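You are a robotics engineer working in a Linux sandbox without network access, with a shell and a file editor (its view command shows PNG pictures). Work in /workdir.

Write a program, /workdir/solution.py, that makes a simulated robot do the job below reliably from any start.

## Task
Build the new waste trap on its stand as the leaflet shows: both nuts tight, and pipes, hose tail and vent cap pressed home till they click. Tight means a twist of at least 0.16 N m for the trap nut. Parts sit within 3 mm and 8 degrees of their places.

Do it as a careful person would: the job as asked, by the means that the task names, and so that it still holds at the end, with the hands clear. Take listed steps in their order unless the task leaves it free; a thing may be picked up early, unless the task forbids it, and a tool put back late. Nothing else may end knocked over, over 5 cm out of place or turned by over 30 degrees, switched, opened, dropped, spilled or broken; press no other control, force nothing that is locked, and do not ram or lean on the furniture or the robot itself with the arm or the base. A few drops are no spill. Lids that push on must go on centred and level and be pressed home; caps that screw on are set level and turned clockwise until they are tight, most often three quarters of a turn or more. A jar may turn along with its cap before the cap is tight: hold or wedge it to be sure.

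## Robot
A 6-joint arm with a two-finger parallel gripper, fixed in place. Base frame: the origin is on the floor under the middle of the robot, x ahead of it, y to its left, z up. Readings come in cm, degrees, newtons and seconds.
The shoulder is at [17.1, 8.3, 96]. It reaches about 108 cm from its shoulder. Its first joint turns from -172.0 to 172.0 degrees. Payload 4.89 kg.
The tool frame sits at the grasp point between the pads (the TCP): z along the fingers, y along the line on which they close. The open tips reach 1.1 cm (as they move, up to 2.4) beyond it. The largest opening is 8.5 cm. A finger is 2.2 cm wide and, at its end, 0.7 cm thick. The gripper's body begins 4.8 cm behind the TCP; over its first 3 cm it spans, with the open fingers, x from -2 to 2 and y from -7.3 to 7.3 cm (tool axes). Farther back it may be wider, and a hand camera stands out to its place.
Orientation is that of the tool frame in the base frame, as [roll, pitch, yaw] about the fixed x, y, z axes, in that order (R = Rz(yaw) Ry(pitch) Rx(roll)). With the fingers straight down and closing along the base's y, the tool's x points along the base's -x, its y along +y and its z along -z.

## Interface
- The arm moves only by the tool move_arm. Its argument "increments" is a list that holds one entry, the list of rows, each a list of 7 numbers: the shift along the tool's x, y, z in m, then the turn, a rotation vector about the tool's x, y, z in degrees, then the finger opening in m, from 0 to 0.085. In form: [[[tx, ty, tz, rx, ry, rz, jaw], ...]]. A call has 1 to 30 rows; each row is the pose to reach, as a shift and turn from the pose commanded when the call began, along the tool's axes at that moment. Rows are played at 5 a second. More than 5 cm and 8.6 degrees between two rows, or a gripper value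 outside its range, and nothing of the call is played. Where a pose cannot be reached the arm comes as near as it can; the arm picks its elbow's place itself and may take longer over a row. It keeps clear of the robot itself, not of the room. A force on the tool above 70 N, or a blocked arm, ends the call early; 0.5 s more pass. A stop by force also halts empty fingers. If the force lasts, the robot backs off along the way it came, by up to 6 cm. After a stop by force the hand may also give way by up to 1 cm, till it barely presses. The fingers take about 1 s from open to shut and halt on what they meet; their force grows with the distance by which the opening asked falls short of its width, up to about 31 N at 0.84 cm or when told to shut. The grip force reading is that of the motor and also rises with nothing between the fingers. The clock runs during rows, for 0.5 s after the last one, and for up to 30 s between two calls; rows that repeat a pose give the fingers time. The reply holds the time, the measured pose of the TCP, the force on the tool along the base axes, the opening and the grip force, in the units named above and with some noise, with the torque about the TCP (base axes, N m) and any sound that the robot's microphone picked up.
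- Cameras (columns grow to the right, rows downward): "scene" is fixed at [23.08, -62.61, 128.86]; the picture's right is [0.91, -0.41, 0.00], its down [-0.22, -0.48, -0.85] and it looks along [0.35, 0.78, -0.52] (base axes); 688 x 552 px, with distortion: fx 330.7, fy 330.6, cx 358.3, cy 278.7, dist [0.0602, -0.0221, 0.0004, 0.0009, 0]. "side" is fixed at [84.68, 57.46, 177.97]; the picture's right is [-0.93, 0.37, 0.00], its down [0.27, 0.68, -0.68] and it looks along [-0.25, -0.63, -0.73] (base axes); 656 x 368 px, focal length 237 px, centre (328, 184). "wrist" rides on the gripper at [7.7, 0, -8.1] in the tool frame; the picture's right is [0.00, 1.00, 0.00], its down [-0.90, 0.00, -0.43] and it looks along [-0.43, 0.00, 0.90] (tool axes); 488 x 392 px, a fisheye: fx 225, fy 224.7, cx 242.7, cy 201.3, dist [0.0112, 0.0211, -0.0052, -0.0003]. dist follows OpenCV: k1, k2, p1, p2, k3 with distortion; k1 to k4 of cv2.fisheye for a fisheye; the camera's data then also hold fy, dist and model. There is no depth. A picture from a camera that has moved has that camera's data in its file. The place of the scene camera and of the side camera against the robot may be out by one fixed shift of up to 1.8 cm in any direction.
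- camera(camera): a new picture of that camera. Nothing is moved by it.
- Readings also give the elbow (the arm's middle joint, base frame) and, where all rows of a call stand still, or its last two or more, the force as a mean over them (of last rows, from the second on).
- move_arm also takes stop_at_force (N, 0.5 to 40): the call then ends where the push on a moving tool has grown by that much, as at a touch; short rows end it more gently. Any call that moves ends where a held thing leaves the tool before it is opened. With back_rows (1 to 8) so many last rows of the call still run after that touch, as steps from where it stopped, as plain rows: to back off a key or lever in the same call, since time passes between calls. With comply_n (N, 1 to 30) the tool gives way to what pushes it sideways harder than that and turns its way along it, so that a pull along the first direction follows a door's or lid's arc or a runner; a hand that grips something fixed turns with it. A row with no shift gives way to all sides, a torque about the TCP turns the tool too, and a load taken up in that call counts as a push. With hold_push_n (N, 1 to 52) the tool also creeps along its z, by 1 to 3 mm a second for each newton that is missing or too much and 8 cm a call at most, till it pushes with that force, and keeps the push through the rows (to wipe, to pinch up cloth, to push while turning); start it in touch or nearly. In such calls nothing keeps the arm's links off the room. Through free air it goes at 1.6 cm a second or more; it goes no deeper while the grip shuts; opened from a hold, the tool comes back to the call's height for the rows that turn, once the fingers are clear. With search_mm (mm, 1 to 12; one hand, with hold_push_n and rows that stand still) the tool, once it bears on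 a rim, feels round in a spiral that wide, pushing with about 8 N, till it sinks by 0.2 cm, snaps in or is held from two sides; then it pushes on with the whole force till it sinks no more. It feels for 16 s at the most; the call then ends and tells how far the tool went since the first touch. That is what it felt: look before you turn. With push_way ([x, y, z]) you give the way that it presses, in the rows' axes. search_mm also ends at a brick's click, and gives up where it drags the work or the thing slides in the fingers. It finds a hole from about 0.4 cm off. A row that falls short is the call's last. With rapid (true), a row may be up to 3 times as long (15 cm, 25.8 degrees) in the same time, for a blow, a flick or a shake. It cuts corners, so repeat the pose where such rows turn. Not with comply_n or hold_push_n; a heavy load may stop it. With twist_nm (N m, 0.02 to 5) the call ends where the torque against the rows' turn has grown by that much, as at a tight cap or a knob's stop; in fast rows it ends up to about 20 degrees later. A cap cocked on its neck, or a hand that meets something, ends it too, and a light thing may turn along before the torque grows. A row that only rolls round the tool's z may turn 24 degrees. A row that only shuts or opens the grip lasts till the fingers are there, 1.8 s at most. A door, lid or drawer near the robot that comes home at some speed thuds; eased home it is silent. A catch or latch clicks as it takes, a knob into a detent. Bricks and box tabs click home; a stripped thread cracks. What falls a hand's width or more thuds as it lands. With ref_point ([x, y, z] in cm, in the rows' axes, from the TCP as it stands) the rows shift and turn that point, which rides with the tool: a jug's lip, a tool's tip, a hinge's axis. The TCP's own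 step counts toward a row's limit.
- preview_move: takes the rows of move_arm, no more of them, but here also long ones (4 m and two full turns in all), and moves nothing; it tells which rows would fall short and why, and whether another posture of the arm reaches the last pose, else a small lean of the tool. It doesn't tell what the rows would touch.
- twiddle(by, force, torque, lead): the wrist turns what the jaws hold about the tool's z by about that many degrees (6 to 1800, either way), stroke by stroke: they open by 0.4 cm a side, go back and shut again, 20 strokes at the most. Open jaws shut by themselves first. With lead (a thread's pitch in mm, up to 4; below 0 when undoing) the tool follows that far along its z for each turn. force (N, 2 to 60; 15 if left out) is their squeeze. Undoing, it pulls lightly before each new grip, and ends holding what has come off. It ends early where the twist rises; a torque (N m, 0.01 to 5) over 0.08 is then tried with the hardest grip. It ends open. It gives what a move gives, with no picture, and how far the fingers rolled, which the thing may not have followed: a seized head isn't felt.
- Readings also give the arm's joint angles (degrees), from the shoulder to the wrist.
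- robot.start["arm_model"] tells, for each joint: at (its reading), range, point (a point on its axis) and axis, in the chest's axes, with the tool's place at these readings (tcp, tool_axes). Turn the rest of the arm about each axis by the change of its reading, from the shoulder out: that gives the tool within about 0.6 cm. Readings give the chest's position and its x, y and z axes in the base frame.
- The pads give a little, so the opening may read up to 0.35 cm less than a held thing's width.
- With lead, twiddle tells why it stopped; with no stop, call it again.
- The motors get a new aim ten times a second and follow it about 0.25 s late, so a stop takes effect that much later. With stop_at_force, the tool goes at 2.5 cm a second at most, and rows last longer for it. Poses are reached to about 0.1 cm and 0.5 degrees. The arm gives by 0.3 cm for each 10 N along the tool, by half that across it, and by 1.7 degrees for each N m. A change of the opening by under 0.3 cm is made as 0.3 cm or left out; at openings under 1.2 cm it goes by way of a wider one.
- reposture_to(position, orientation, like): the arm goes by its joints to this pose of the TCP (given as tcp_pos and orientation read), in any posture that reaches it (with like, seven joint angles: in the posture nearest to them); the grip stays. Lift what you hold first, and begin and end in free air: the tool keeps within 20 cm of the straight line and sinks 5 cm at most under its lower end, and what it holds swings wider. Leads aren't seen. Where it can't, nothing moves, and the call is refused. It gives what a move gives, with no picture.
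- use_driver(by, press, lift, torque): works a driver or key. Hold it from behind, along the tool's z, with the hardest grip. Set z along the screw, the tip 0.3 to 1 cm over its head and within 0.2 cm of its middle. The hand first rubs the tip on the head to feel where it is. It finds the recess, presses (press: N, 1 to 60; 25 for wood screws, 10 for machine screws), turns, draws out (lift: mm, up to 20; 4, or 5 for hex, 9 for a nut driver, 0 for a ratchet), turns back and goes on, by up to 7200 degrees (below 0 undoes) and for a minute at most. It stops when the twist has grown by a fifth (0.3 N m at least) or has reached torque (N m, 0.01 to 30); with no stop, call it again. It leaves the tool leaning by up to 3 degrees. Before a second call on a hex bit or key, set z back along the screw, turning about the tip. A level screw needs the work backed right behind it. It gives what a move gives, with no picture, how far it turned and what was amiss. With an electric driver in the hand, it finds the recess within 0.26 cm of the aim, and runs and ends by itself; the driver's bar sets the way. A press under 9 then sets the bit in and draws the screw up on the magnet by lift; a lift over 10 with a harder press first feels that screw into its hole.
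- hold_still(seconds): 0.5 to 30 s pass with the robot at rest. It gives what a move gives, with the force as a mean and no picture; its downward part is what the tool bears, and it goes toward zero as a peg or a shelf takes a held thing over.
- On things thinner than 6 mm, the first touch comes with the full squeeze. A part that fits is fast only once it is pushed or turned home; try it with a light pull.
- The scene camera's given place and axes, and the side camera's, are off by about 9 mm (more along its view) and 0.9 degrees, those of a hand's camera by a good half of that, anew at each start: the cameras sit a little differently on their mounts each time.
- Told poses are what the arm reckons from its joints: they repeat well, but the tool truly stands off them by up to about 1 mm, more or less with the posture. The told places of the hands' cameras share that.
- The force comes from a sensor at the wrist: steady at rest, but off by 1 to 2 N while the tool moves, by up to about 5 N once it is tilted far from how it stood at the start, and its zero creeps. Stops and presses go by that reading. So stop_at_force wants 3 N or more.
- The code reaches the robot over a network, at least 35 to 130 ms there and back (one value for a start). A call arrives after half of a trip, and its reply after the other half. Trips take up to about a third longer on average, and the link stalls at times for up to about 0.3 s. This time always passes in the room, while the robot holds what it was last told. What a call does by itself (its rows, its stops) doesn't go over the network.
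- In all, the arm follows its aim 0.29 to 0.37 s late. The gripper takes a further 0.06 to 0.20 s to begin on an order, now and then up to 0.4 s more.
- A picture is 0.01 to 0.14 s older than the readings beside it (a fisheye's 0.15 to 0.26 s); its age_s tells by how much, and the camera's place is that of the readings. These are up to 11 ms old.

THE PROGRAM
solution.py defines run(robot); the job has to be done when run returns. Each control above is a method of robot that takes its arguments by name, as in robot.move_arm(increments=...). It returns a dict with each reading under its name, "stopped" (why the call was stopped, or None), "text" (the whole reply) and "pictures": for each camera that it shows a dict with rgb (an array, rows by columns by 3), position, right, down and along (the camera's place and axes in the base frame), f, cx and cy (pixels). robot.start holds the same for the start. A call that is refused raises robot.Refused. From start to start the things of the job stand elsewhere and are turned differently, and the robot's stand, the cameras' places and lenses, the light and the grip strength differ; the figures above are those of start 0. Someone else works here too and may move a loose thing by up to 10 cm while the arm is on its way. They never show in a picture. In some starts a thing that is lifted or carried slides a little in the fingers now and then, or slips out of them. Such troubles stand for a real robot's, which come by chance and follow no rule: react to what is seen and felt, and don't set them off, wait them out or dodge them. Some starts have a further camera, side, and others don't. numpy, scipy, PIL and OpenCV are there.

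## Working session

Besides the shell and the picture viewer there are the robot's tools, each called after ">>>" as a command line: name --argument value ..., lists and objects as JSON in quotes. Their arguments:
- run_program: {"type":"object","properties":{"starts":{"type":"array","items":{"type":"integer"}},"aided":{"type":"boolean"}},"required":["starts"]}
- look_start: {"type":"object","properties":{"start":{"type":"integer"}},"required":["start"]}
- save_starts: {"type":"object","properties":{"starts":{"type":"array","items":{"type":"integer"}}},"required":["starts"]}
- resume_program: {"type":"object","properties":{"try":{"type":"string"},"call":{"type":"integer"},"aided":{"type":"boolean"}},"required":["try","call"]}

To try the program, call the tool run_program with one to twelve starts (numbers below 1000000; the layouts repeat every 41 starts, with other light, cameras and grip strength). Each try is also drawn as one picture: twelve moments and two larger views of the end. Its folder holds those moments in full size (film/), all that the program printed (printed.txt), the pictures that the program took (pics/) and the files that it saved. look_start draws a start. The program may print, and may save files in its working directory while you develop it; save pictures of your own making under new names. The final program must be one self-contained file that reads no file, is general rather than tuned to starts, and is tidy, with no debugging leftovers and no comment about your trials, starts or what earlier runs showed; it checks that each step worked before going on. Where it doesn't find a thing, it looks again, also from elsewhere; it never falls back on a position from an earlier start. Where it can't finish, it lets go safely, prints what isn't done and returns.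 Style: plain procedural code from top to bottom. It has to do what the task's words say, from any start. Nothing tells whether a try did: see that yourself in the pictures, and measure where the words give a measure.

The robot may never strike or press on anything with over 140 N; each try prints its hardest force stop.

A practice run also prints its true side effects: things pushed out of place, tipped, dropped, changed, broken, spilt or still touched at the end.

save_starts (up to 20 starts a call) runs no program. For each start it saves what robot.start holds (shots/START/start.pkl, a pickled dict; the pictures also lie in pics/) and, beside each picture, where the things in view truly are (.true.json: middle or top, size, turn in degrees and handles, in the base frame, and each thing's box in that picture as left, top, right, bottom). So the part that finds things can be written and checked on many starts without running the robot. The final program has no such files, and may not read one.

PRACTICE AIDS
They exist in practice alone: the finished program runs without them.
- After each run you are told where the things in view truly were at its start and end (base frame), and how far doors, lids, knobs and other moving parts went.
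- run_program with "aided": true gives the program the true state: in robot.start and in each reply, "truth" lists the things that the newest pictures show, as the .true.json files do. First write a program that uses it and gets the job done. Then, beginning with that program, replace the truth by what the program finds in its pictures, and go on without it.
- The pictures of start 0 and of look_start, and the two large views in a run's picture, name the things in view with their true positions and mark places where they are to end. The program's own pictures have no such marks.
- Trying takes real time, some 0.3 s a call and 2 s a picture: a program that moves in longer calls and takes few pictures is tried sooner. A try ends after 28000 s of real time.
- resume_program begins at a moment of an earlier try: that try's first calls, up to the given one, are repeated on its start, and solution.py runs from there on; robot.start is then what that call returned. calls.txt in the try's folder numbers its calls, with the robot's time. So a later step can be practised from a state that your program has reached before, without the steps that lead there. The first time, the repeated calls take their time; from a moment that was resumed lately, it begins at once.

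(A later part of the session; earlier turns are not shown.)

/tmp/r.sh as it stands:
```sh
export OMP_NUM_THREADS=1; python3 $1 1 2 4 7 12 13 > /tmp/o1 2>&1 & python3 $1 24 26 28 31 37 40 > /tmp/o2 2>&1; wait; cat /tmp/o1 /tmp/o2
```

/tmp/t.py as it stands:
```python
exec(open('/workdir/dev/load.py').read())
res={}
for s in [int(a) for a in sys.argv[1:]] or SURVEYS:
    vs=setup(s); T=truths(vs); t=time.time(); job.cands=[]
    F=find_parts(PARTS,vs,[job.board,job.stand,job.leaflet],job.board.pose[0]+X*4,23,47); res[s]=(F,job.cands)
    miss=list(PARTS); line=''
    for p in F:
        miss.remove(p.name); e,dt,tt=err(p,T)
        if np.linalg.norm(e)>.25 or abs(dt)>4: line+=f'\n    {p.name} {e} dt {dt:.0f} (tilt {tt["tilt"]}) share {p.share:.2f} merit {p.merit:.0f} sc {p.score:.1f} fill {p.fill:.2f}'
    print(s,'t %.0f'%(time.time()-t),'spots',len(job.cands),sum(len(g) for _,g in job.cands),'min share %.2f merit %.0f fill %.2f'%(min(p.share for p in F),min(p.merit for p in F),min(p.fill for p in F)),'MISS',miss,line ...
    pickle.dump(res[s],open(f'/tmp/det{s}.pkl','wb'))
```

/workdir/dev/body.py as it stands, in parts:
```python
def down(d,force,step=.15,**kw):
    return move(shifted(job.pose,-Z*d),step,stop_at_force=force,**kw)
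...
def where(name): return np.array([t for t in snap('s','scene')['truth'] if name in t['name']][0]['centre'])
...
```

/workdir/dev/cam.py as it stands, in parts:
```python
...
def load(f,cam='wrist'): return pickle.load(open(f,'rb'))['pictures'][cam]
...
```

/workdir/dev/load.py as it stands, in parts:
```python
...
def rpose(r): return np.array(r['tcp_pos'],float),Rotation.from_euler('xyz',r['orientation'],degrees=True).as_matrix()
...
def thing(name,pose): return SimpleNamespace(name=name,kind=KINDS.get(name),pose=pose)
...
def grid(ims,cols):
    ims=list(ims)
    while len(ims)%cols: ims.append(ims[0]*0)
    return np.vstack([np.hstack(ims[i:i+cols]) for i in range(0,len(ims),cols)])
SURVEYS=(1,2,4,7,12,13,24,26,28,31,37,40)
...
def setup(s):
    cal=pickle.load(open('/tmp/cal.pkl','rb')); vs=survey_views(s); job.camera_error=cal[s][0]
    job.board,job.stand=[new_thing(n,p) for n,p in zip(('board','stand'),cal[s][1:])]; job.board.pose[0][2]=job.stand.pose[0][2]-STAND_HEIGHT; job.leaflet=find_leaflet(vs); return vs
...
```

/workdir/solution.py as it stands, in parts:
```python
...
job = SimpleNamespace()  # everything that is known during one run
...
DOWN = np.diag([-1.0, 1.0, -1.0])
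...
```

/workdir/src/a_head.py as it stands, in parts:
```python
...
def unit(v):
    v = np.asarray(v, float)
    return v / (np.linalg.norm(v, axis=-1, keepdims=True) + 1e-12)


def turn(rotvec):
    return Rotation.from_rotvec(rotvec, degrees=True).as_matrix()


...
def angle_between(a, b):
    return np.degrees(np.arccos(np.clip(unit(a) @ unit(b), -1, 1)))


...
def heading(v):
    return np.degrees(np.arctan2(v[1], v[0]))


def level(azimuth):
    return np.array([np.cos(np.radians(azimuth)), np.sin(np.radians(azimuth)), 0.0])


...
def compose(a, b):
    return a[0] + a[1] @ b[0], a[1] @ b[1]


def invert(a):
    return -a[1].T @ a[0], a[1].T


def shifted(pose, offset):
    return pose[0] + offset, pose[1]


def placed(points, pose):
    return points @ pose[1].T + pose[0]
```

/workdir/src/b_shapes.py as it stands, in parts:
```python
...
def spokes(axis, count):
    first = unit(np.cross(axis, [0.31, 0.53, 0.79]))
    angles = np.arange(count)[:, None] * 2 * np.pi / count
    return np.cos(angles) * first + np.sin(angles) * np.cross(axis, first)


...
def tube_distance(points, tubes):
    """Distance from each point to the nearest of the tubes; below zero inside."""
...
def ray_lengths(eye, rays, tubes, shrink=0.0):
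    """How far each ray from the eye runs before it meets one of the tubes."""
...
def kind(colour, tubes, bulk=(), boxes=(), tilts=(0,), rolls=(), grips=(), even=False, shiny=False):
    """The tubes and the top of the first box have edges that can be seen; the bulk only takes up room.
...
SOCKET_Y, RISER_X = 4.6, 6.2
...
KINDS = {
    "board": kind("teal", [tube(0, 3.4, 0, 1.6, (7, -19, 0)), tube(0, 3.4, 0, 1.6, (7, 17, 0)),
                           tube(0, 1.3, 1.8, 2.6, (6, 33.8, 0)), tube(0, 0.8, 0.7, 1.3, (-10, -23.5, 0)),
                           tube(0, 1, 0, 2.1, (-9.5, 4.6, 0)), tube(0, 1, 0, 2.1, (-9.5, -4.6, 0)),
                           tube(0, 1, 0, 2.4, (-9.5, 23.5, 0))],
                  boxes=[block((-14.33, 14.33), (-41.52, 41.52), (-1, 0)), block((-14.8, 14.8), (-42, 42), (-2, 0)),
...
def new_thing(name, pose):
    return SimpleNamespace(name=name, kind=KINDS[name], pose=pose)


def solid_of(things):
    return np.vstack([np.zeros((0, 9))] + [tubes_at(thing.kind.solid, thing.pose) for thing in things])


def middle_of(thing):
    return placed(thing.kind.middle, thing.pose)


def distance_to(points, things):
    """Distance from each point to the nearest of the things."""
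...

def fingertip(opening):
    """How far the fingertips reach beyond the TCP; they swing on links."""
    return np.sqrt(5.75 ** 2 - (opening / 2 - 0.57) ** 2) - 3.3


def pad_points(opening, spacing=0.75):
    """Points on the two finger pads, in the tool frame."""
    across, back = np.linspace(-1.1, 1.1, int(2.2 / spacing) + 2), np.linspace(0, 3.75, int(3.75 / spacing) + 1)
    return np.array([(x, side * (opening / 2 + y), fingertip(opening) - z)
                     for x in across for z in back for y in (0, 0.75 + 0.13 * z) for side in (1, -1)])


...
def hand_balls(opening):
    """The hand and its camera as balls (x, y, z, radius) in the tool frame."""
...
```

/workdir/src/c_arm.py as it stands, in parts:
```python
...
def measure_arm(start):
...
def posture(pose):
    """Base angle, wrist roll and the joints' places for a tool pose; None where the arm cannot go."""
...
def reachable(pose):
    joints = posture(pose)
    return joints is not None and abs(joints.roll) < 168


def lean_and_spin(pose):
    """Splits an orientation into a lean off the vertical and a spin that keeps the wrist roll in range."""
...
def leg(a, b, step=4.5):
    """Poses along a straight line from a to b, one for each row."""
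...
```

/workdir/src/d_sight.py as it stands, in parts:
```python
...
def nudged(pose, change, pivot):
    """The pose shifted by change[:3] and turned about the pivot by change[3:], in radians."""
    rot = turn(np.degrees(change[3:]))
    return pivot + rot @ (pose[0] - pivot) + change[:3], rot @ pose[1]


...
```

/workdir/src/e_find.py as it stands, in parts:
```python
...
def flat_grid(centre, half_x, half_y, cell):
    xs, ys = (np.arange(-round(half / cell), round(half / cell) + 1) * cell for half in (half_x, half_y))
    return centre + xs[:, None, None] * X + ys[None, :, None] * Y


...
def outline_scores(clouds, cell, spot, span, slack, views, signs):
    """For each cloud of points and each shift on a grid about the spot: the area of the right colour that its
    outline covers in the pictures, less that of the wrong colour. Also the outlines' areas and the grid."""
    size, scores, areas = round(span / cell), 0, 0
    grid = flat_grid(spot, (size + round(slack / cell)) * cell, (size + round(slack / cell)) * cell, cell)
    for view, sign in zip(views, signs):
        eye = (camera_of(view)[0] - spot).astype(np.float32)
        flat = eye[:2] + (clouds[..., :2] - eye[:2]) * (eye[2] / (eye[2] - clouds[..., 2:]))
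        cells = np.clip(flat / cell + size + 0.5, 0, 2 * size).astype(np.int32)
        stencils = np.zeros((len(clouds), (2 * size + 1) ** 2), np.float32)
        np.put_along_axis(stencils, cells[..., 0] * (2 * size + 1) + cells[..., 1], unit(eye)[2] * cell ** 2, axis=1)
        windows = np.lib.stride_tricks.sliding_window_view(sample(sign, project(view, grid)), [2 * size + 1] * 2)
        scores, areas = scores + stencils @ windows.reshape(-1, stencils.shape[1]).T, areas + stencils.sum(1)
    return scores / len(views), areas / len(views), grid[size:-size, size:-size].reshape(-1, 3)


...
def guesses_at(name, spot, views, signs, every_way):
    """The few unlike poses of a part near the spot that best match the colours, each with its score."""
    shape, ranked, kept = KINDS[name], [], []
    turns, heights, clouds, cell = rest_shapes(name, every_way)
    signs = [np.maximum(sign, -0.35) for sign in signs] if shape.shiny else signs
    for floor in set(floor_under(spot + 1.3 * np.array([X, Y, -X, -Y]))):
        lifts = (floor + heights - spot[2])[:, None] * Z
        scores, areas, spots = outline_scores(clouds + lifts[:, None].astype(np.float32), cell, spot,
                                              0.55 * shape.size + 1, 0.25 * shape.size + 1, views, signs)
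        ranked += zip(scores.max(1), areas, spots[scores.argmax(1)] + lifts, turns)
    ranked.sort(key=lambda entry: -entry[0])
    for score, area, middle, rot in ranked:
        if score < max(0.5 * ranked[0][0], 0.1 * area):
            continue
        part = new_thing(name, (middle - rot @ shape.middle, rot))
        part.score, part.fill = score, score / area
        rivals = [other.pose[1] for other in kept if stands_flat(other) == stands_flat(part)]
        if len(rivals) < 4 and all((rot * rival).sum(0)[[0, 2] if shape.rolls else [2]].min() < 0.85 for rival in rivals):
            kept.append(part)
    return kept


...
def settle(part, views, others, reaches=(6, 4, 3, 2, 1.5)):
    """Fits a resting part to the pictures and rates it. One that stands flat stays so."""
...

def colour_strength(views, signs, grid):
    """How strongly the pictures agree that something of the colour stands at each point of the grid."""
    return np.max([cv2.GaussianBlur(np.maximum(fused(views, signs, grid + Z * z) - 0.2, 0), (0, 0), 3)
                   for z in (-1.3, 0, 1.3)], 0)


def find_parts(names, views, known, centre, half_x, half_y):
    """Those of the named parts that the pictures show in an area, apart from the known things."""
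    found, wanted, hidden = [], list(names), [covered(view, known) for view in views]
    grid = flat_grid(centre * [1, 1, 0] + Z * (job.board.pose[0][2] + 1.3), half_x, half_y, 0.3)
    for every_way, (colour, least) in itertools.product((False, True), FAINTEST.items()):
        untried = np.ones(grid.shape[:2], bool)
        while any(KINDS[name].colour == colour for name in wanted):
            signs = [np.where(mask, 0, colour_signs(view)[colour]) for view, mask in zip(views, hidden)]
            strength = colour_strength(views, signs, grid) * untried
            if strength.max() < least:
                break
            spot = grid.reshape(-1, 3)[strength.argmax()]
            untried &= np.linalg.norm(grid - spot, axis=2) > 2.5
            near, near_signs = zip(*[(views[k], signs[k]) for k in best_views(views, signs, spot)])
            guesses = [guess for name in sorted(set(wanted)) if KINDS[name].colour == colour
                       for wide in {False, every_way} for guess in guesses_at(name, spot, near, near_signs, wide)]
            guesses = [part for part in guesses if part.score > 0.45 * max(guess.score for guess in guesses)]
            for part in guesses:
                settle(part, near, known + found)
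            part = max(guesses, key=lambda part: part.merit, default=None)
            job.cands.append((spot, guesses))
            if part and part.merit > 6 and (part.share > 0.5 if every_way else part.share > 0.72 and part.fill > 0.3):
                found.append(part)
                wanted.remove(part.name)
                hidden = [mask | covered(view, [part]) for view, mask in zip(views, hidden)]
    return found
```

View /tmp/m.png

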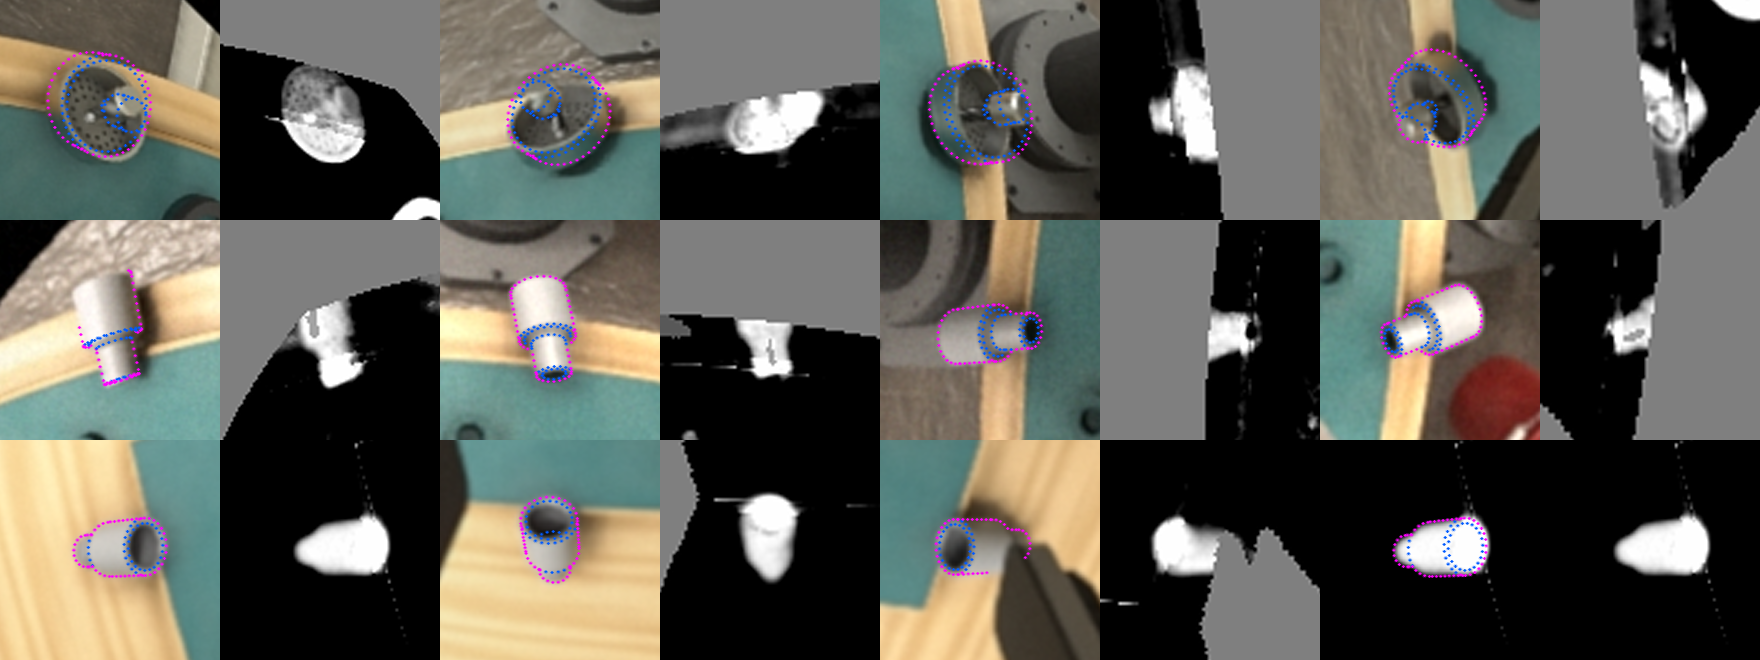

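```bash
cd /workdir; python3 - <<'E'
s=open('src/e_find.py').read()
s=s.replace('''        scores, areas = scores + stencils @ windows.reshape(-1, stencils.shape[1]).T, areas + stencils.sum(1)
''','''        windows = windows.reshape(-1, stencils.shape[1]).T
        scores, areas = scores + stencils @ windows, areas + stencils @ np.abs(windows)
''').replace("Also the outlines' areas and the grid.","Also the sum of the two, and the grid.")
s=s.replace('''        ranked += zip(scores.max(1), areas, spots[scores.argmax(1)] + lifts, turns)
''','''        best = scores.argmax(1)
        ranked += zip(scores.max(1), areas[np.arange(len(best)), best], spots[best] + lifts, turns)
''')
s=s.replace("if score < max(0.5 * ranked[0][0], 0.1 * area):","if score <= max(0.5 * ranked[0][0], 0.15 * area):")
s=s.replace('''def colour_strength''','''def jostled(part, shift, tilt):
    """Copies of a part, as it is and shifted or tilted a little in each direction."""
    changes = [np.zeros(6)] + [[*(side * shift * axis), 0, 0, 0] for axis in (X, Y, Z) for side in (1, -1) if shift]
    changes += [[0, 0, 0, *np.radians(tilt * level(azimuth))] for azimuth in range(0, 360, 60) if tilt]
    return [SimpleNamespace(**{**vars(part), "pose": nudged(part.pose, change, middle_of(part))}) for change in changes]


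def best_settled(guesses, views, others):
    for part in guesses:
        settle(part, views, others)
    return max(guesses, key=lambda part: part.merit)


def colour_strength''')
a=s.index("            for part in guesses:\n                settle(part, near"); b=s.index("                found.append(part)")
s=s[:a]+'''            job.cands.append((spot, guesses))
            if not guesses:
                continue
            part = best_settled(guesses, near, known + found)
            if part.share < 0.8 and part.merit > 3:
                part = best_settled(jostled(part, 0, 22), near, known + found)
            if part.merit > 6 and (part.share > 0.52 if every_way else part.share > 0.72 and part.fill > 0.5):
'''+s[b:]
open('src/e_find.py','w').write(s)
E
sh /tmp/r.sh /tmp/t.py
```

```text
1 t 16 spots 35 245 min share 0.57 merit 14 fill 0.74 MISS [] 
    outlet tee [ 0.11 -0.22  0.09] dt -0 (tilt 90) share 0.83 merit 45 sc 55.5 fill 0.99
2 t 7 spots 13 139 min share 0.79 merit 16 fill 0.57 MISS [] 
4 t 7 spots 17 167 min share 0.78 merit 19 fill 0.20 MISS [] 
7 t 12 spots 29 191 min share 0.65 merit 14 fill 0.56 MISS [] 
12 t 8 spots 15 153 min share 0.75 merit 12 fill 0.64 MISS [] 
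13 t 6 spots 13 138 min share 0.80 merit 16 fill 0.81 MISS [] 
24 t 7 spots 14 144 min share 0.73 merit 14 fill 0.71 MISS [] 
26 t 16 spots 23 235 min share 0.75 merit 18 fill 0.73 MISS [] 
28 t 13 spots 34 239 min share 0.58 merit 14 fill 0.70 MISS [] 
    hose tail [-0.01 -0.01 -0.33] dt 1 (tilt 113) share 0.72 merit 17 sc 6.5 fill 0.77
31 t 15 spots 33 232 min share 0.60 merit 12 fill 0.60 MISS [] 
37 t 8 spots 18 137 min share 0.65 merit 17 fill 0.66 MISS [] 
40 t 19 spots 28 320 min share 0.66 merit 12 fill 0.39 MISS [] 
    vent float [-0.18 -0.02  0.12] dt 5 (tilt 90) share 0.73 merit 12 sc 3.5 fill 0.80
```

```bash
cd /workdir
for r in 009 013; do sed -n '/^def run/,$p' runs/${r}_start0/solution.py | cut -c1-260; done; grep -i -A3 'twist\|torque grew' runs/009_start0/printed.txt | cut -c1-230 | head -30; grep -h 'heard' runs/01[1-7]_start0/printed.txt | cut -c1-250
```

```text
def run(robot):
    init(robot)
    go([62,-12,90],DOWN,2)
    for i,(sy,ky) in enumerate(((5.65,5.64),(-3.55,-3.56))):
        go([58.05,sy+1.95,84],DOWN,2); go([58.05,sy+1.95,76.5+tip(.5)],DOWN,step=1); go([58.05,sy+1.95,76.5+tip(.5)],DOWN); show('at seal')
        grip(0); show('grip'); truth(snap(f'a{i}'),'seal')
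        go([58.05,sy+1.95,91],DOWN); show('lifted'); r=snap(f'b{i}'); truth(r,'seal')
        off=1.95
        go([73.06,ky+off,91],DOWN); go([73.06,ky+off,86.9+tip(.5)],DOWN); go([73.06,ky+off,86.9+tip(.5)],DOWN); show('over'); truth(snap(f'c{i}'),'seal')
        go([73.06,ky+off,85.5+tip(.5)],DOWN,step=0.08,stop_at_force=4); show('down'); truth(snap(f'd{i}'),'seal')
        grip(1.6); show('open'); go([73.06,ky+off,92],DOWN); truth(snap(f'e{i}'),'seal')
    for i,(c,ky) in enumerate((((56,-14.2),-3.56),((56.1,15.9),5.64))):
        go([*c,92],DOWN,7); r=snap(f'n0{i}')
        c=min([t['centre'] for t in r['truth'] if 'nut' in t['name']],key=lambda q:abs(q[1]-c[1]))
        go([c[0],c[1],82],DOWN); go([c[0],c[1],75.6+tip(5.7)],DOWN,step=1,stop_at_force=6); grip(0); show('nut grip')
        go([c[0],c[1],92],DOWN); go([73.06,ky,92],Rz(70)@DOWN); R=Rz(140)@DOWN
        go([73.06,ky,92],R); go([73.06,ky,87.5+tip(5.7)],R); go([73.06,ky,87.5+tip(5.7)],R); show('over')
        go([73.06,ky,84.5+tip(5.7)],R,step=0.15,stop_at_force=4); show('down'); truth(snap(f'n3{i}'),'nut')
        if i==0:
            for k in range(4):
                r=play([[0,0,0,0,0,a,0] for a in np.arange(10,301,10)],hold_push_n=4,twist_nm=0.25); show('turn'); take(robot.hold_still(seconds=.5)); show('hold')
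                grip(6.6); show('open')
                if r['stopped']: break
                play([[0,0,0,0,0,-a,.066] for a in np.arange(20,301,20)]); grip(0)
        else:
            for k in range(3):
                take(robot.twiddle(by=720,force=30,torque=0.25,lead=3)); show('twiddle')
                if 'tight' in S.last['text'] or 'twist' in S.last['text']: break
            grip(6.8)
        go([73.06,ky,94]); truth(snap(f'n4{i}'),'nut')
        go([70,ky,94],Rot.from_rotvec(Rot.from_matrix(S.R@DOWN).as_rotvec()/2).as_matrix()@DOWN); go([68,ky,94],DOWN)
    snap('done')
def run(robot):
    init(robot); job.jaw=6.4
    rv=lambda v: turn(np.degrees(v))
    tee=(np.array([62.227,-34.396,77.094]),rv([.025,-.013,-.007])@frame([-.8,.6,0],[-.6,-.8,0]))
    name,P,h,w,op,sock,d='tee',tee,10.0,2.8,4.5,np.array([73.06,-3.53,86.07]),.4
    G=gr(90,45,h,d,w); g=compose(P,G); job.jaw=op
    pre=back(g,6); over(pre,102); move(pre)
    move(g,1,stop_at_force=6); show('at'); set_jaw(0,4); show('shut')
    move(shifted(job.pose,Z*3),1); truth(snap(name+'1'),name)
    T=compose((sock+Z*2.0,turn(Z*180)),G); print(T[0],reachable(T))
    over(T,108); move(T,2,rest=2); truth(snap(name+'2'),name)
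    down(6,4); show('down'); truth(snap(name+'3'),name)
    set_jaw(op,3); move(back(job.pose,5),2); truth(snap(name+'4'),name)
    g=(sock*[1,1,0]+Z*(83.4+9.1+tip(2.8)),turn(Z*-60)@DOWN)
    over(g,104); move(g,1,stop_at_force=6); set_jaw(0,3); show('shut')
    move((job.pose[0],turn(Z*26)@DOWN),twist_nm=.3); show('turned'); truth(snap('a'),name)
    press(); truth(snap('b'),name); set_jaw(4.5); up(102); truth(snap('c'),name)
    for name,p,hh,w,q,op in (('valve',(81,-38.6,75.1),2.7,1.2,(73.08,11.86,91.25),3),('float',(80.6,-15.4,75.1),2.4,2,(73.06,-3.53,93.9),3.5)):
        t=[t for t in snap('s','scene')['truth'] if name in t['name']][0]; p=np.array([*t['centre'][:2],75.1])
        G=gr(0,0,hh,.9,w); g=compose((p,turn(Z*180)),G); job.jaw=op; print(reachable(g))
        over(g,103); move(back(g,4)); move(g,1,stop_at_force=6); set_jaw(0,3); show(name+' shut')
        T=compose((np.array(q)+Z*.5,turn(Z*90)),G)
        over(T,104); move(T,2,rest=2); truth(snap(name+'2'),name)
        down(2.2,3,.1); show('down'); truth(snap(name+'3'),name)
        set_jaw(w+1); show('open'); up(100); truth(snap(name+'4'),name)
turn t 111.2 [73.11, -3.61, 87.03] [179.9, 0.0, 145.3] F [0.4, -0.2, 0.7] T [-0.02, 0.04, -0.28] w 5.71 30.4 stopped in row 19: the torque grew by the amount asked; the commanded pose is now the measured one stopped in row 19: the
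hold t 112.3 [73.11, -3.61, 87.03] [179.9, 0.0, 145.9] F [0.2, 0.6, 0.2] T [-0.02, 0.07, -0.28] w 5.71 30.2  mean force: [-0.04, 0.41, 0.4]
open t 114.0 [73.11, -3.61, 87.03] [179.9, 0.0, 146.4] F [-0.1, 0.1, 0.2] T [-0.02, 0.0, 0.01] w 6.64 0.1  mean force: [0.03, 0.11, 0.16]
   truth [([56.1, 15.9, 76.1], 111.0, 0), ([73.1, -3.6, 86.0], 34.0, 0)]
--
twiddle t 224.2 [73.04, 5.63, 87.63] [-179.6, -0.8, -162.4] F [0.5, -0.1, -0.1] T [0.02, 0.09, 0.01] w 7.08 0.0 the twist at the wrist rose to the torque asked for mean force: [0.54, -0.12, -0.25] fingers rolled: 346.0 strokes: 5 
   truth [([73.1, 5.7, 86.0], -103.0, 0), ([73.1, -3.5, 86.0], 34.0, 0)]
push16 t 292.8 [73.1, 5.53, 92.82] [179.8, 0.3, 92.0] F [-3.1, -1.9, 15.3] T [-0.08, 0.2, 0.04] w 5.19 30.2 mean force: [-2.93, -3.1, 14.57] heard: snap
push24 t 392.9 [73.06, -3.63, 96.26] [-179.8, 0.5, -150.7] F [-2.7, 0.0, 24.5] T [0.19, 0.33, 0.01] w 1.45 1.5 mean force: [-1.68, -0.31, 22.92] heard: snap
seek t 472.4 [71.93, 13.08, 93.48] [179.5, 45.7, 149.3] F [0.8, -3.5, 3.6] T [0.3, 0.14, 0.24] w 2.84 30.8 mean force: [0.7, -2.92, 7.1] the tool went since the first touch: [0.02, 0.48, -1.17] heard: pop stopped in row 3: it sank and bears again, or
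push22 t 497.6 [73.39, 12.24, 97.19] [-179.6, -0.2, -90.0] F [0.7, -1.1, 22.0] T [0.01, 0.1, -0.02] w 0.0 20.9 mean force: [0.84, -0.77, 20.74] heard: snap
push14 t 542.7 [73.65, -3.19, 96.88] [179.9, 0.3, 89.7] F [-2.7, -3.3, 13.7] T [-0.03, 0.31, 0.02] w 3.48 30.7 mean force: [-2.2, -3.36, 12.6] heard: snap
push22 t 562.6 [73.64, -3.28, 97.95] [-179.6, 0.1, -90.0] F [-0.2, -0.2, 21.3] T [0.04, 0.09, 0.02] w 0.0 21.2 mean force: [-0.36, -0.11, 20.48] heard: snap
```

```bash
cd /workdir; cat > src/f_plan.py <<'E'


# ---------------------------------------------------------------- keeping clear

def surroundings(but=None):
    return [thing for thing in [job.board, job.leaflet] + job.built + job.loose if thing and thing is not but]


def arm_balls(joints):
    """The wrist and forearm as balls."""
    root = joints.knuckle - joints.across * job.arm.side
    centres = np.vstack([np.linspace(joints.wrist, joints.knuckle, 3), np.linspace(joints.knuckle, root, 4)[1:],
                         np.linspace(root, joints.elbow, 6)[1:]])
    return np.column_stack([centres, np.full(len(centres), 5.0)])


def clearance(poses, opening, things, load=np.zeros((0, 3))):
    """For each tool pose, the least gap between the things and the hand, its load and the arm; -9 if out of reach."""
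    hand = np.vstack([hand_balls(round(opening, 1)), np.pad(load, ((0, 0), (0, 1)))])
    gaps, within = np.full(len(poses), -9.0), [k for k, pose in enumerate(poses) if reachable(pose)]
    if within:
        balls = np.array([np.vstack([np.column_stack([placed(hand[:, :3], poses[k]), hand[:, 3]]),
                                     arm_balls(posture(poses[k]))]) for k in within])
        gaps[within] = (distance_to(balls[..., :3], things) - balls[..., 3]).min(1)
    return gaps


def backed(pose, distance):
    return shifted(pose, -pose[1][:, 2] * distance)


def outward(point):
    return unit((point - job.arm.base) * [1, 1, 0])


def perch(pose, height, upright):
    """The pose raised to a height, if asked with the fingers straight down, and drawn in till it is within reach."""
    pose = (np.array([*pose[0][:2], max(pose[0][2], height)]),
            turn(Z * lean_and_spin(pose)[1]) @ DOWN if upright else pose[1])
    options = [shifted(pose, -outward(pose[0]) * pull) for pull in (0, 2, 4, 7, 10, 14, 19, -4, -8)]
    return next((option for option in options if reachable(option)), pose)


def detours(start, goal):
    """Lists of poses to pass on the way, the lowest first."""
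    if np.linalg.norm(goal[0] - start[0]) < 14:
        yield []
    for upright, height in itertools.product((False, True), job.board.pose[0][2] + np.arange(13, 42, 4)):
        inner = [perch(start, height, True), perch(goal, height, True)] * upright
        yield [perch(start, height, False), *inner, perch(goal, height, False)]


def find_route(start, goal, opening, things, load=np.zeros((0, 3))):
    """Poses to go through in straight lines so that nothing is touched, or None."""
    ends = clearance([start, goal], opening, things, load)
    for margin in (2.2, 0.7):
        for route in detours(start, goal):
            poses = [pose for a, b in zip([start] + route, route + [goal]) for pose in leg(a, b, 2)]
            if all(reachable(pose) for pose in poses):
                away = np.array([[np.linalg.norm(pose[0] - end[0]) for end in (start, goal)] for pose in poses])
                needed = np.minimum((np.maximum(ends, -1) + margin * 0.07 * away).min(1) - 0.1, margin)
                if (clearance(poses, opening, things, load) >= needed).all():
                    return route + [goal]
    return None


def viewpoints(spot, count, but=None):
    """Tool poses from which the camera sees the spot closely and from unlike sides."""
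    options, things = [], surroundings()
    blockers = solid_of(thing for thing in surroundings(but) if distance_to(spot[None], [thing])[0] > 1.5)
    for spin in range(0, 360, 30):
        rots = [(turn(np.cross(outward(spot), Z) * lean) @ turn(Z * spin) @ DOWN, distance)
                for distance in (7, 10, 14, 19) for lean in (0, 20, 40)]
        poses = [(spot - rot @ [0, 0, distance], rot) for rot, distance in rots]
        for pose in itertools.islice(itertools.compress(poses, clearance(poses, 8.5, things) > 2), 1):
            sight = spot - placed(CAMERA, pose)
            blocked = ray_lengths(spot - sight, unit(sight + np.vstack([np.eye(3), -np.eye(3)])), blockers)
            options.append((pose, sight, np.linalg.norm(sight) * 2 + 60 * np.mean(blocked < np.linalg.norm(sight))))
    chosen, spin = [], lean_and_spin(job.pose)[1]
    while options and len(chosen) < count:
        costs = [cost + abs(lean_and_spin(pose)[1] - spin) / 25 - min([angle_between(sight, other) for _, other in chosen] + [45])
                 for pose, sight, cost in options]
        chosen.append(options.pop(int(np.argmin(costs)))[:2])
        spin = lean_and_spin(chosen[-1][0])[1]
    return [pose for pose, _ in chosen]


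# ---------------------------------------------------------------- choosing a grasp
# A grasp is the pose of the tool in the frame of the part.

def grip_turns(part):
    """All the ways the hand could come at a part, with what each costs for being slanted."""
    up = part.pose[1][2]
    for azimuth, slant, flip in itertools.product(heading(up) + np.arange(0, 360, 15), range(0, 181, 15), (1, -1)):
        along, side = -np.cos(np.radians(slant)) * Z - np.sin(np.radians(slant)) * level(azimuth), level(azimuth + 90)
        rot = np.array([np.cross(side, along) * flip, side * flip, along]).T
        lean, skew = angle_between(along, -up), 90 - angle_between(side, up)
        if lean < 73 and abs(skew) < 32 and (flip > 0 or 0 < slant < 180):
            camera_low = max(angle_between(rot @ CAMERA, Z) - 55, 0)
            yield 0.5 * (lean / 45) ** 2 + 0.5 * (slant / 60) ** 2 + 0.3 * (skew / 20) ** 2 + camera_low / 80, rot


def place_pads(part, grip, rot, opening, step, things):
    """The best grasp with this turn of the hand on this stretch of the part, and its cost."""
    low, high, width, offset = grip
    axis = rot[2, [0, 2]]
    line = np.arange(low + 0.05, high, 0.1)[:, None] * axis
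    tips = np.mgrid[line[:, 0].min() - 0.9:line[:, 0].max() + 1:0.15,
                    line[:, 1].min() + 0.25:line[:, 1].max() + 2:0.1].reshape(2, -1).T
    across, ahead = (line - tips[:, None]).transpose(2, 0, 1)
    depth = np.minimum(1.1 - np.abs(across), np.minimum(-ahead, 2.8 + ahead))
    spare = tips @ axis - 1.1 * abs(axis[0]) + min(-3.75 * axis[1], 0) - step.pads_above
    cost = (1.7 - np.minimum(depth.max(1), 0.7) / 0.7 - 0.04 * np.minimum((depth > 0.1).sum(1), 16)
            + np.maximum(step.drop - spare, 0) + 0.05 * np.abs(across).min(1))
    keep = (depth.max(1) > 0.24) & (spare > 0)
    tips, cost = tips[keep], cost[keep]
    own = part.kind.points @ rot
    own = own[(np.abs(own[:, 1]) > width / 2 + 0.12) & (np.abs(own[:, 1]) < opening / 2 + 1.3) & (offset == 0)]
    own_gap = np.maximum(np.abs(own[:, 0] - tips[:, :1]) - 1.1, own[:, 2] - tips[:, 1:]).min(1, initial=1)
    tips, cost = tips[own_gap > 0.15], (cost + np.maximum(0.5 - own_gap, 0))[own_gap > 0.15]
    if not len(tips):
        return None
    tcps = np.column_stack([tips[:, 0], np.full(len(tips), offset), tips[:, 1] - fingertip(width)])
    probes = np.vstack([pad_points(width, 3), pad_points(opening, 3)])
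    gap = distance_to(placed((tcps[:, None] + probes) @ rot.T, part.pose), things).min(1)
    cost = np.where(gap > 0.14, cost + 1.5 * np.maximum(0.5 - gap, 0), np.inf)
    return (cost.min(), (rot @ tcps[cost.argmin()], rot)) if cost.min() < np.inf else None


def strain(pose, gap):
    """What a tool pose costs for being near an obstacle or a limit of the arm."""
    joints = posture(pose)
    return (0.6 * max(1 - gap, 0) + 0.15 * max(4 - joints.spare, 0) + 0.02 * max(abs(joints.roll) - 145, 0)
            + 3 * max(abs(joints.across @ pose[1][:, 2]) - 0.7, 0))


def best_goal(part, grasp, widths, step, start):
    """The best of a step's goals for a part held in this grasp, as (cost, pose of the part), or None."""
    goals = [(cost, goal, compose(goal, grasp)) for cost, goal in step.goals(part, grasp)]
    things, options = surroundings(but=part), []
    for opening, lift, back in ((widths[0], step.drop, 0), (widths[1], step.drop, 0), (widths[1], step.drop, 5),
                                (widths[0], step.mouth + 1, 0), (widths[0], step.mouth + 4, 0)):
        gaps = clearance([backed(shifted(tool, Z * lift), back) for _, _, tool in goals], opening, things)
        goals = [(cost + strain(backed(shifted(tool, Z * lift), back), gap) / 3, goal, tool)
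                 for (cost, goal, tool), gap in zip(goals, gaps) if gap > 0.12]
    for cost, goal, tool in goals:
        eye, spot = placed(CAMERA, shifted(tool, Z * step.mouth)), goal[0] + Z * (step.mouth + 0.5)
        blocked = ray_lengths(eye, unit(spot + spokes(Z, 6) - eye), solid_of(things)) < np.linalg.norm(spot - eye) - 2
        options.append((cost + blocked.mean() + abs(lean_and_spin(tool)[1] - lean_and_spin(start)[1]) / 900, goal))
    return min(options, key=lambda option: option[0], default=None)


def plan_grasp(part, step):
    """The best way to take a part for a step: its pose as it is to be taken, the grasp and the two jaw widths."""
    end_for_end = (part.kind.middle * 2 * Z, turn(X * 180))
    twins = [part] + [new_thing(part.name, compose(part.pose, end_for_end))] * part.kind.even
    tries = [(cost + 0.4 * rank + 0.4 * (play_room < 1), twin, rot, grip, min(grip[2] + play_room, 8.5))
             for twin in twins for cost, rot in grip_turns(twin) for rank, grip in enumerate(part.kind.grips)
             for play_room in (1.5, 0.7)[:1 + (grip[2] < 7.8)]]
    things, best = surroundings(but=part), SimpleNamespace(cost=np.inf)
    near = [thing for thing in things if distance_to(middle_of(part)[None], [thing])[0] < 12]
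    for cost, twin, rot, grip, opening in sorted(tries, key=lambda entry: entry[0]):
        if cost > best.cost - 0.3:
            break
        pads = reachable((middle_of(part), twin.pose[1] @ rot)) and place_pads(twin, grip, rot, opening, step, near)
        if not pads or cost + pads[0] > best.cost:
            continue
        grasp, tool = pads[1], compose(twin.pose, pads[1])
        gaps = np.append(clearance([backed(tool, back) for back in (0, 2, 4, 6)], opening, things),
                         clearance([tool, shifted(tool, Z * 4)], grip[2], things))
        links = hand_balls(round(grip[2], 1))[len(pad_points(1)):]
        if gaps.min() < 0.12 or (tube_distance(placed(links[:, :3], grasp), part.kind.solid) < links[:, 3] + 0.2).any():
            continue
        cost += pads[0] + strain(tool, gaps[1:4].min())
        goal = cost < best.cost and best_goal(part, grasp, (grip[2], opening), step, tool)
        if goal and cost + goal[0] < best.cost:
            best = SimpleNamespace(cost=cost + goal[0], pose=twin.pose, grasp=grasp, widths=(grip[2], opening))
            best.goal = goal[1] #D
    return best if best.cost < np.inf else None


def aside_goals(part, grasp):
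    """Poses in which a held part could be put down on a free spot of the board, the more upright the better."""
    spots = flat_grid(np.zeros(3), 10, 36, 2).reshape(-1, 3)
    room = distance_to(placed(spots + Z * 0.6, job.board.pose), surroundings(but=part)[1:])
    room = np.minimum(room, tube_distance(spots, KINDS["board"].solid))
    merit, goals = np.minimum(room, 11) - 0.15 * np.abs(spots[:, 0] + 2) - 0.03 * np.abs(spots[:, 1]), []
    for _ in range(3):
        spot = spots[merit.argmax()]
        merit[np.linalg.norm(spots - spot, axis=1) < 12] = -np.inf
        for tilt, yaw in itertools.product((0, 30, -30, 60, -60, 90, -90), range(0, 360, 45)):
            rot = turn(Z * yaw) @ turn(Y * tilt) @ turn(Z * (90 - heading(grasp[1][:, 1])))
            points = part.kind.points @ rot.T
            origin = placed(spot, job.board.pose) - (rot @ part.kind.middle) * [1, 1, 0] - Z * points[:, 2].min()
            if (rot @ grasp[1])[2, 2] < -0.25 and distance_to(points + origin + Z, surroundings(but=part)).min() > 0.9:
                goals.append((abs(tilt) / 15, (origin, rot)))
    return goals


ASIDE = SimpleNamespace(goals=aside_goals, mouth=0, pads_above=-9, drop=0.2)
E
cat > src/g_steps.py <<'E'


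# ---------------------------------------------------------------- the steps of the leaflet

def seat_of(step):
    """Where the part of a step stands when it has been set down."""
    base = job.stand if step.base == "stand" else next(thing for thing in job.built if thing.name == step.base)
    return placed(step.seat, base.pose), turn(Z * (heading(job.stand.pose[1][:, 0]) + step.yaw))


def step(name, base, seat, mouth, pads_above, drop, yaw=0, place=""):
    """seat is the part's place in the frame of its base; it first meets something at the height mouth over that,
    and may be let go at the height drop. The pads must keep above the height pads_above on the part."""
    def goals(part, grasp):
        origin, rot = seat_of(entry)
        turns = range(-120, 121, 20) if part.kind.rolls else range(0, 360, 15)
        return [((by != 0) * (0.4 + abs(by) / 300) * bool(part.kind.rolls), (origin, turn(Z * by) @ rot)) for by in turns]

    entry = SimpleNamespace(name=name, base=base, seat=np.array(seat), mouth=mouth, pads_above=pads_above, drop=drop,
                            yaw=yaw, goals=goals, title=place + name)
    return entry


STEPS = [step("seal", "stand", (0, SOCKET_Y, -0.42), 0.42, 0.47, 0.17, place="inlet "),
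         step("seal", "stand", (0, -SOCKET_Y, -0.42), 0.42, 0.47, 0.17, place="outlet "),
         step("nut", "stand", (0, SOCKET_Y, -0.22), 0.7, 0.3, 0.35, place="inlet "),
         step("nut", "stand", (0, -SOCKET_Y, -0.22), 0.7, 0.3, 0.35, place="outlet "),
         step("inlet pipe", "stand", (0, SOCKET_Y, -2.67), 3.65, 3.8, 0.5, yaw=90),
         step("outlet tee", "stand", (0, -SOCKET_Y, -2.67), 3.65, 3.8, 0.5, yaw=-90),
         step("check valve", "inlet pipe", (RISER_X, 0, 6.45), 1.5, 1.0, 0.7),
         step("vent float", "outlet tee", (0, 0, 9.2), 1.4, 1.0, 0.6),
         step("hose tail", "inlet pipe", (RISER_X, 0, 6.95), 2.2, 0.1, 0.45),
         step("vent cap", "outlet tee", (0, 0, 9.35), 2.25, 0.1, 0.45),
         step("gasket", "inlet pipe", (0, 0, 8.6), 0, 0.22, 0.2),
         step("bowl", "inlet pipe", (0, 0, 7.3), 2.1, 0.5, 0.45),
         step("strainer", "bowl", (0, 0, 2.4), 2.2, 2.3, 0.45)]
E
python3 - <<'E'
s=open('/workdir/src/b_shapes.py').read()
s=s.replace('''def fingertip(opening):''','''CAMERA = np.array([7.7, 0, -8.1])


def fingertip(opening):''')
open('/workdir/src/b_shapes.py','w').write(s)
E
cat > /tmp/t3.py <<'E'
exec(open('/workdir/dev/load.py').read())
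for s in [int(a) for a in sys.argv[1:]] or SURVEYS:
    vs=setup(s); st=pickle.load(open(f'shots/{s}/start.pkl','rb')); measure_arm(st); job.pose=rpose(st)
    job.loose=list(pickle.load(open(f'/tmp/det{s}.pkl','rb'))[0]); job.built=[job.stand]; line=f'{s} x{job.stand.pose[0][0]:.0f}'; t=time.time()
    for sp in STEPS:
        p=next(q for q in job.loose if q.name==sp.name); t0=time.time()
        vp=viewpoints(middle_of(p),2,p); pl=plan_grasp(p,sp); tag=sp.name.split()[-1][:4]
        if pl is None:
            line+=f'\n   {tag} NONE {middle_of(p)} tilt {angle_between(p.pose[1][:,2],Z):.0f} aside {plan_grasp(p,ASIDE) is not None}\n'
        else:
            tool=compose(pl.pose,pl.grasp); g=compose(pl.goal,pl.grasp); load=placed(p.kind.points[::5],invert(pl.grasp))
            R=[find_route(a,b,8.5,surroundings()) for a,b in zip([job.pose]+vp,vp)]+[find_route(vp[-1],backed(tool,6),pl.widths[1],surroundings()),find_route(shifted(tool,Z*4),shifted(g,Z*(sp.mouth+4)),pl.widths[0],surroundings(p),load)]
            line+=f' {tag} {pl.cost:.1f} {angle_between(tool[1][:,2],-Z):.0f}/{angle_between(g[1][:,2],-Z):.0f}'+(f' w{pl.widths[0]}' if pl.widths[0]!=p.kind.grips[0][2] else '')+('' if all(R) and len(vp)==2 else f' ROUTE{[r is not None for r in R]}')+(f' T{time.time()-t0:.0f}' if time.time()-t0>6 else '')+' |'
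            job.pose=backed(g,5)
        job.loose.remove(p); p.pose=seat_of(sp); p.pose=shifted(p.pose,-Z*{'nut':.9}.get(p.name,0)); job.built.append(p)
    print(line,'t %.0f'%(time.time()-t),flush=True)
E
sed -i 's/job.loose.remove(p)/job.loose=[q for q in job.loose if q is not p]/' /tmp/t3.py; sh /tmp/r.sh /tmp/t3.py
```

```text
1 x73 seal 1.5 0/0 | seal 1.5 0/0 | nut 0.4 4/15 | nut 0.4 9/15 | pipe 1.6 40/45 | tee 3.8 47/45 | valv 0.4 0/0 | floa 0.6 0/0 | tail 1.1 27/60 | cap 0.2 0/0 | gask 1.4 0/0 | bowl 0.7 0/0 | stra 0.4 0/0 | t 25
2 x78 seal 1.5 0/0 | seal 1.5 0/0 | nut 0.3 6/15 | nut 0.2 0/0 | pipe 0.4 0/0 | tee 2.8 32/60 | valv 0.4 0/0 | floa 0.6 0/0 | tail 1.0 29/60 | cap 3.0 15/90 | gask 1.4 0/0 | bowl 0.7 0/0 | stra 0.4 0/0 | t 26
4 x68 seal 1.5 0/0 | seal 1.5 0/0 | nut 0.2 0/0 | nut 0.3 6/15 | pipe 1.8 25/60 | tee 2.6 0/90 | valv 0.4 0/0 | floa 0.6 0/0 | tail 1.0 29/60 | cap 0.3 0/0 | gask 1.4 0/0 | bowl 0.7 0/0 | stra 0.4 0/0 | t 25
7 x83 seal 1.5 0/0 | seal 1.5 0/0 | nut 0.2 0/0 | nut 0.3 0/0 | pipe 3.6 37/60 | tee 4.1 53/45 | valv 0.5 15/15 | floa 0.6 0/0 | tail 1.1 36/45 |
   cap NONE [94.79  1.03 75.6 ] tilt 89 aside False
 gask 1.5 0/0 | bowl 0.7 15/15 | stra 0.4 0/0 | t 28
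12 x83 seal 1.5 0/0 | seal 1.5 0/0 | nut 0.2 0/0 | nut 0.2 0/0 |
   pipe NONE [91.51 18.82 76.43] tilt 97 aside True
 tee 0.2 0/0 | valv 4.4 2/90 | floa 0.6 0/0 | tail 1.1 45/45 | cap 0.2 0/0 | gask 1.4 0/0 | bowl 0.7 0/0 | stra 0.6 26/0 | t 32
13 x88 seal 1.5 0/0 | seal 1.5 0/0 | nut 0.2 0/0 | nut 0.2 0/0 |
   pipe NONE [92.17 35.51 77.1 ] tilt 72 aside True
 tee 1.9 45/45 | valv 1.5 28/60 | floa 0.9 15/15 | tail 2.4 0/90 | cap 0.2 0/0 | gask 1.4 0/0 | bowl 0.8 15/15 | stra 0.6 0/0 | t 28
24 x83 seal 1.5 0/0 | seal 1.5 0/0 | nut 0.2 0/0 | nut 0.3 4/15 | pipe 4.2 16/90 | tee 4.0 15/90 | valv 3.0 3/60 | floa 0.7 0/0 | tail 1.1 46/45 | cap 0.2 0/0 | gask 1.4 0/0 | bowl 0.7 0/0 | stra 0.4 0/0 | t 23
26 x83 seal 1.5 0/0 | seal 1.5 0/0 | nut 0.2 0/0 | nut 0.2 0/0 | pipe 0.8 13/30 | tee 2.2 30/60 | valv 0.4 0/0 | floa 0.6 0/0 | tail 1.8 14/75 | cap 0.2 0/0 | gask 1.4 0/0 | bowl 0.7 0/0 | stra 0.4 0/0 | t 25
28 x88 seal 1.5 0/0 | seal 1.5 0/0 | nut 0.2 1/0 | nut 0.2 0/0 | pipe 1.8 40/45 | tee 1.9 45/45 | valv 0.5 0/0 | floa 0.6 0/0 |
   tail NONE [ 98.99 -25.31  75.35] tilt 114 aside True
 cap 0.3 15/15 | gask 1.4 0/0 | bowl 1.2 30/30 | stra 0.6 0/0 | t 24
31 x68 seal 1.5 0/0 | seal 1.5 0/0 | nut 0.2 0/0 | nut 0.3 0/0 | pipe 1.0 33/45 | tee 1.6 42/45 | valv 0.4 0/0 | floa 0.6 0/0 | tail 1.7 15/75 | cap 0.2 0/0 | gask 1.5 0/0 | bowl 0.7 1/0 | stra 0.4 0/0 | t 21
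37 x83 seal 1.5 0/0 | seal 1.5 0/0 | nut 0.2 0/0 | nut 0.2 1/0 | pipe 4.4 31/75 | tee 4.5 33/75 | valv 0.4 0/0 | floa 0.6 0/0 | tail 1.8 58/60 | cap 0.6 7/30 | gask 1.4 0/0 | bowl 0.7 0/0 | stra 0.4 0/0 | t 26
40 x83 seal 1.5 0/0 | seal 1.5 0/0 | nut 0.2 0/0 | nut 0.2 0/0 | pipe 2.5 42/45 | tee 1.8 44/45 | valv 0.4 0/0 | floa 2.9 5/90 | tail 1.0 29/60 | cap 0.2 0/0 | gask 1.4 0/0 |
   bowl NONE [97.05 49.85 76.21] tilt 59 aside True
 stra 0.4 0/0 | t 19
```

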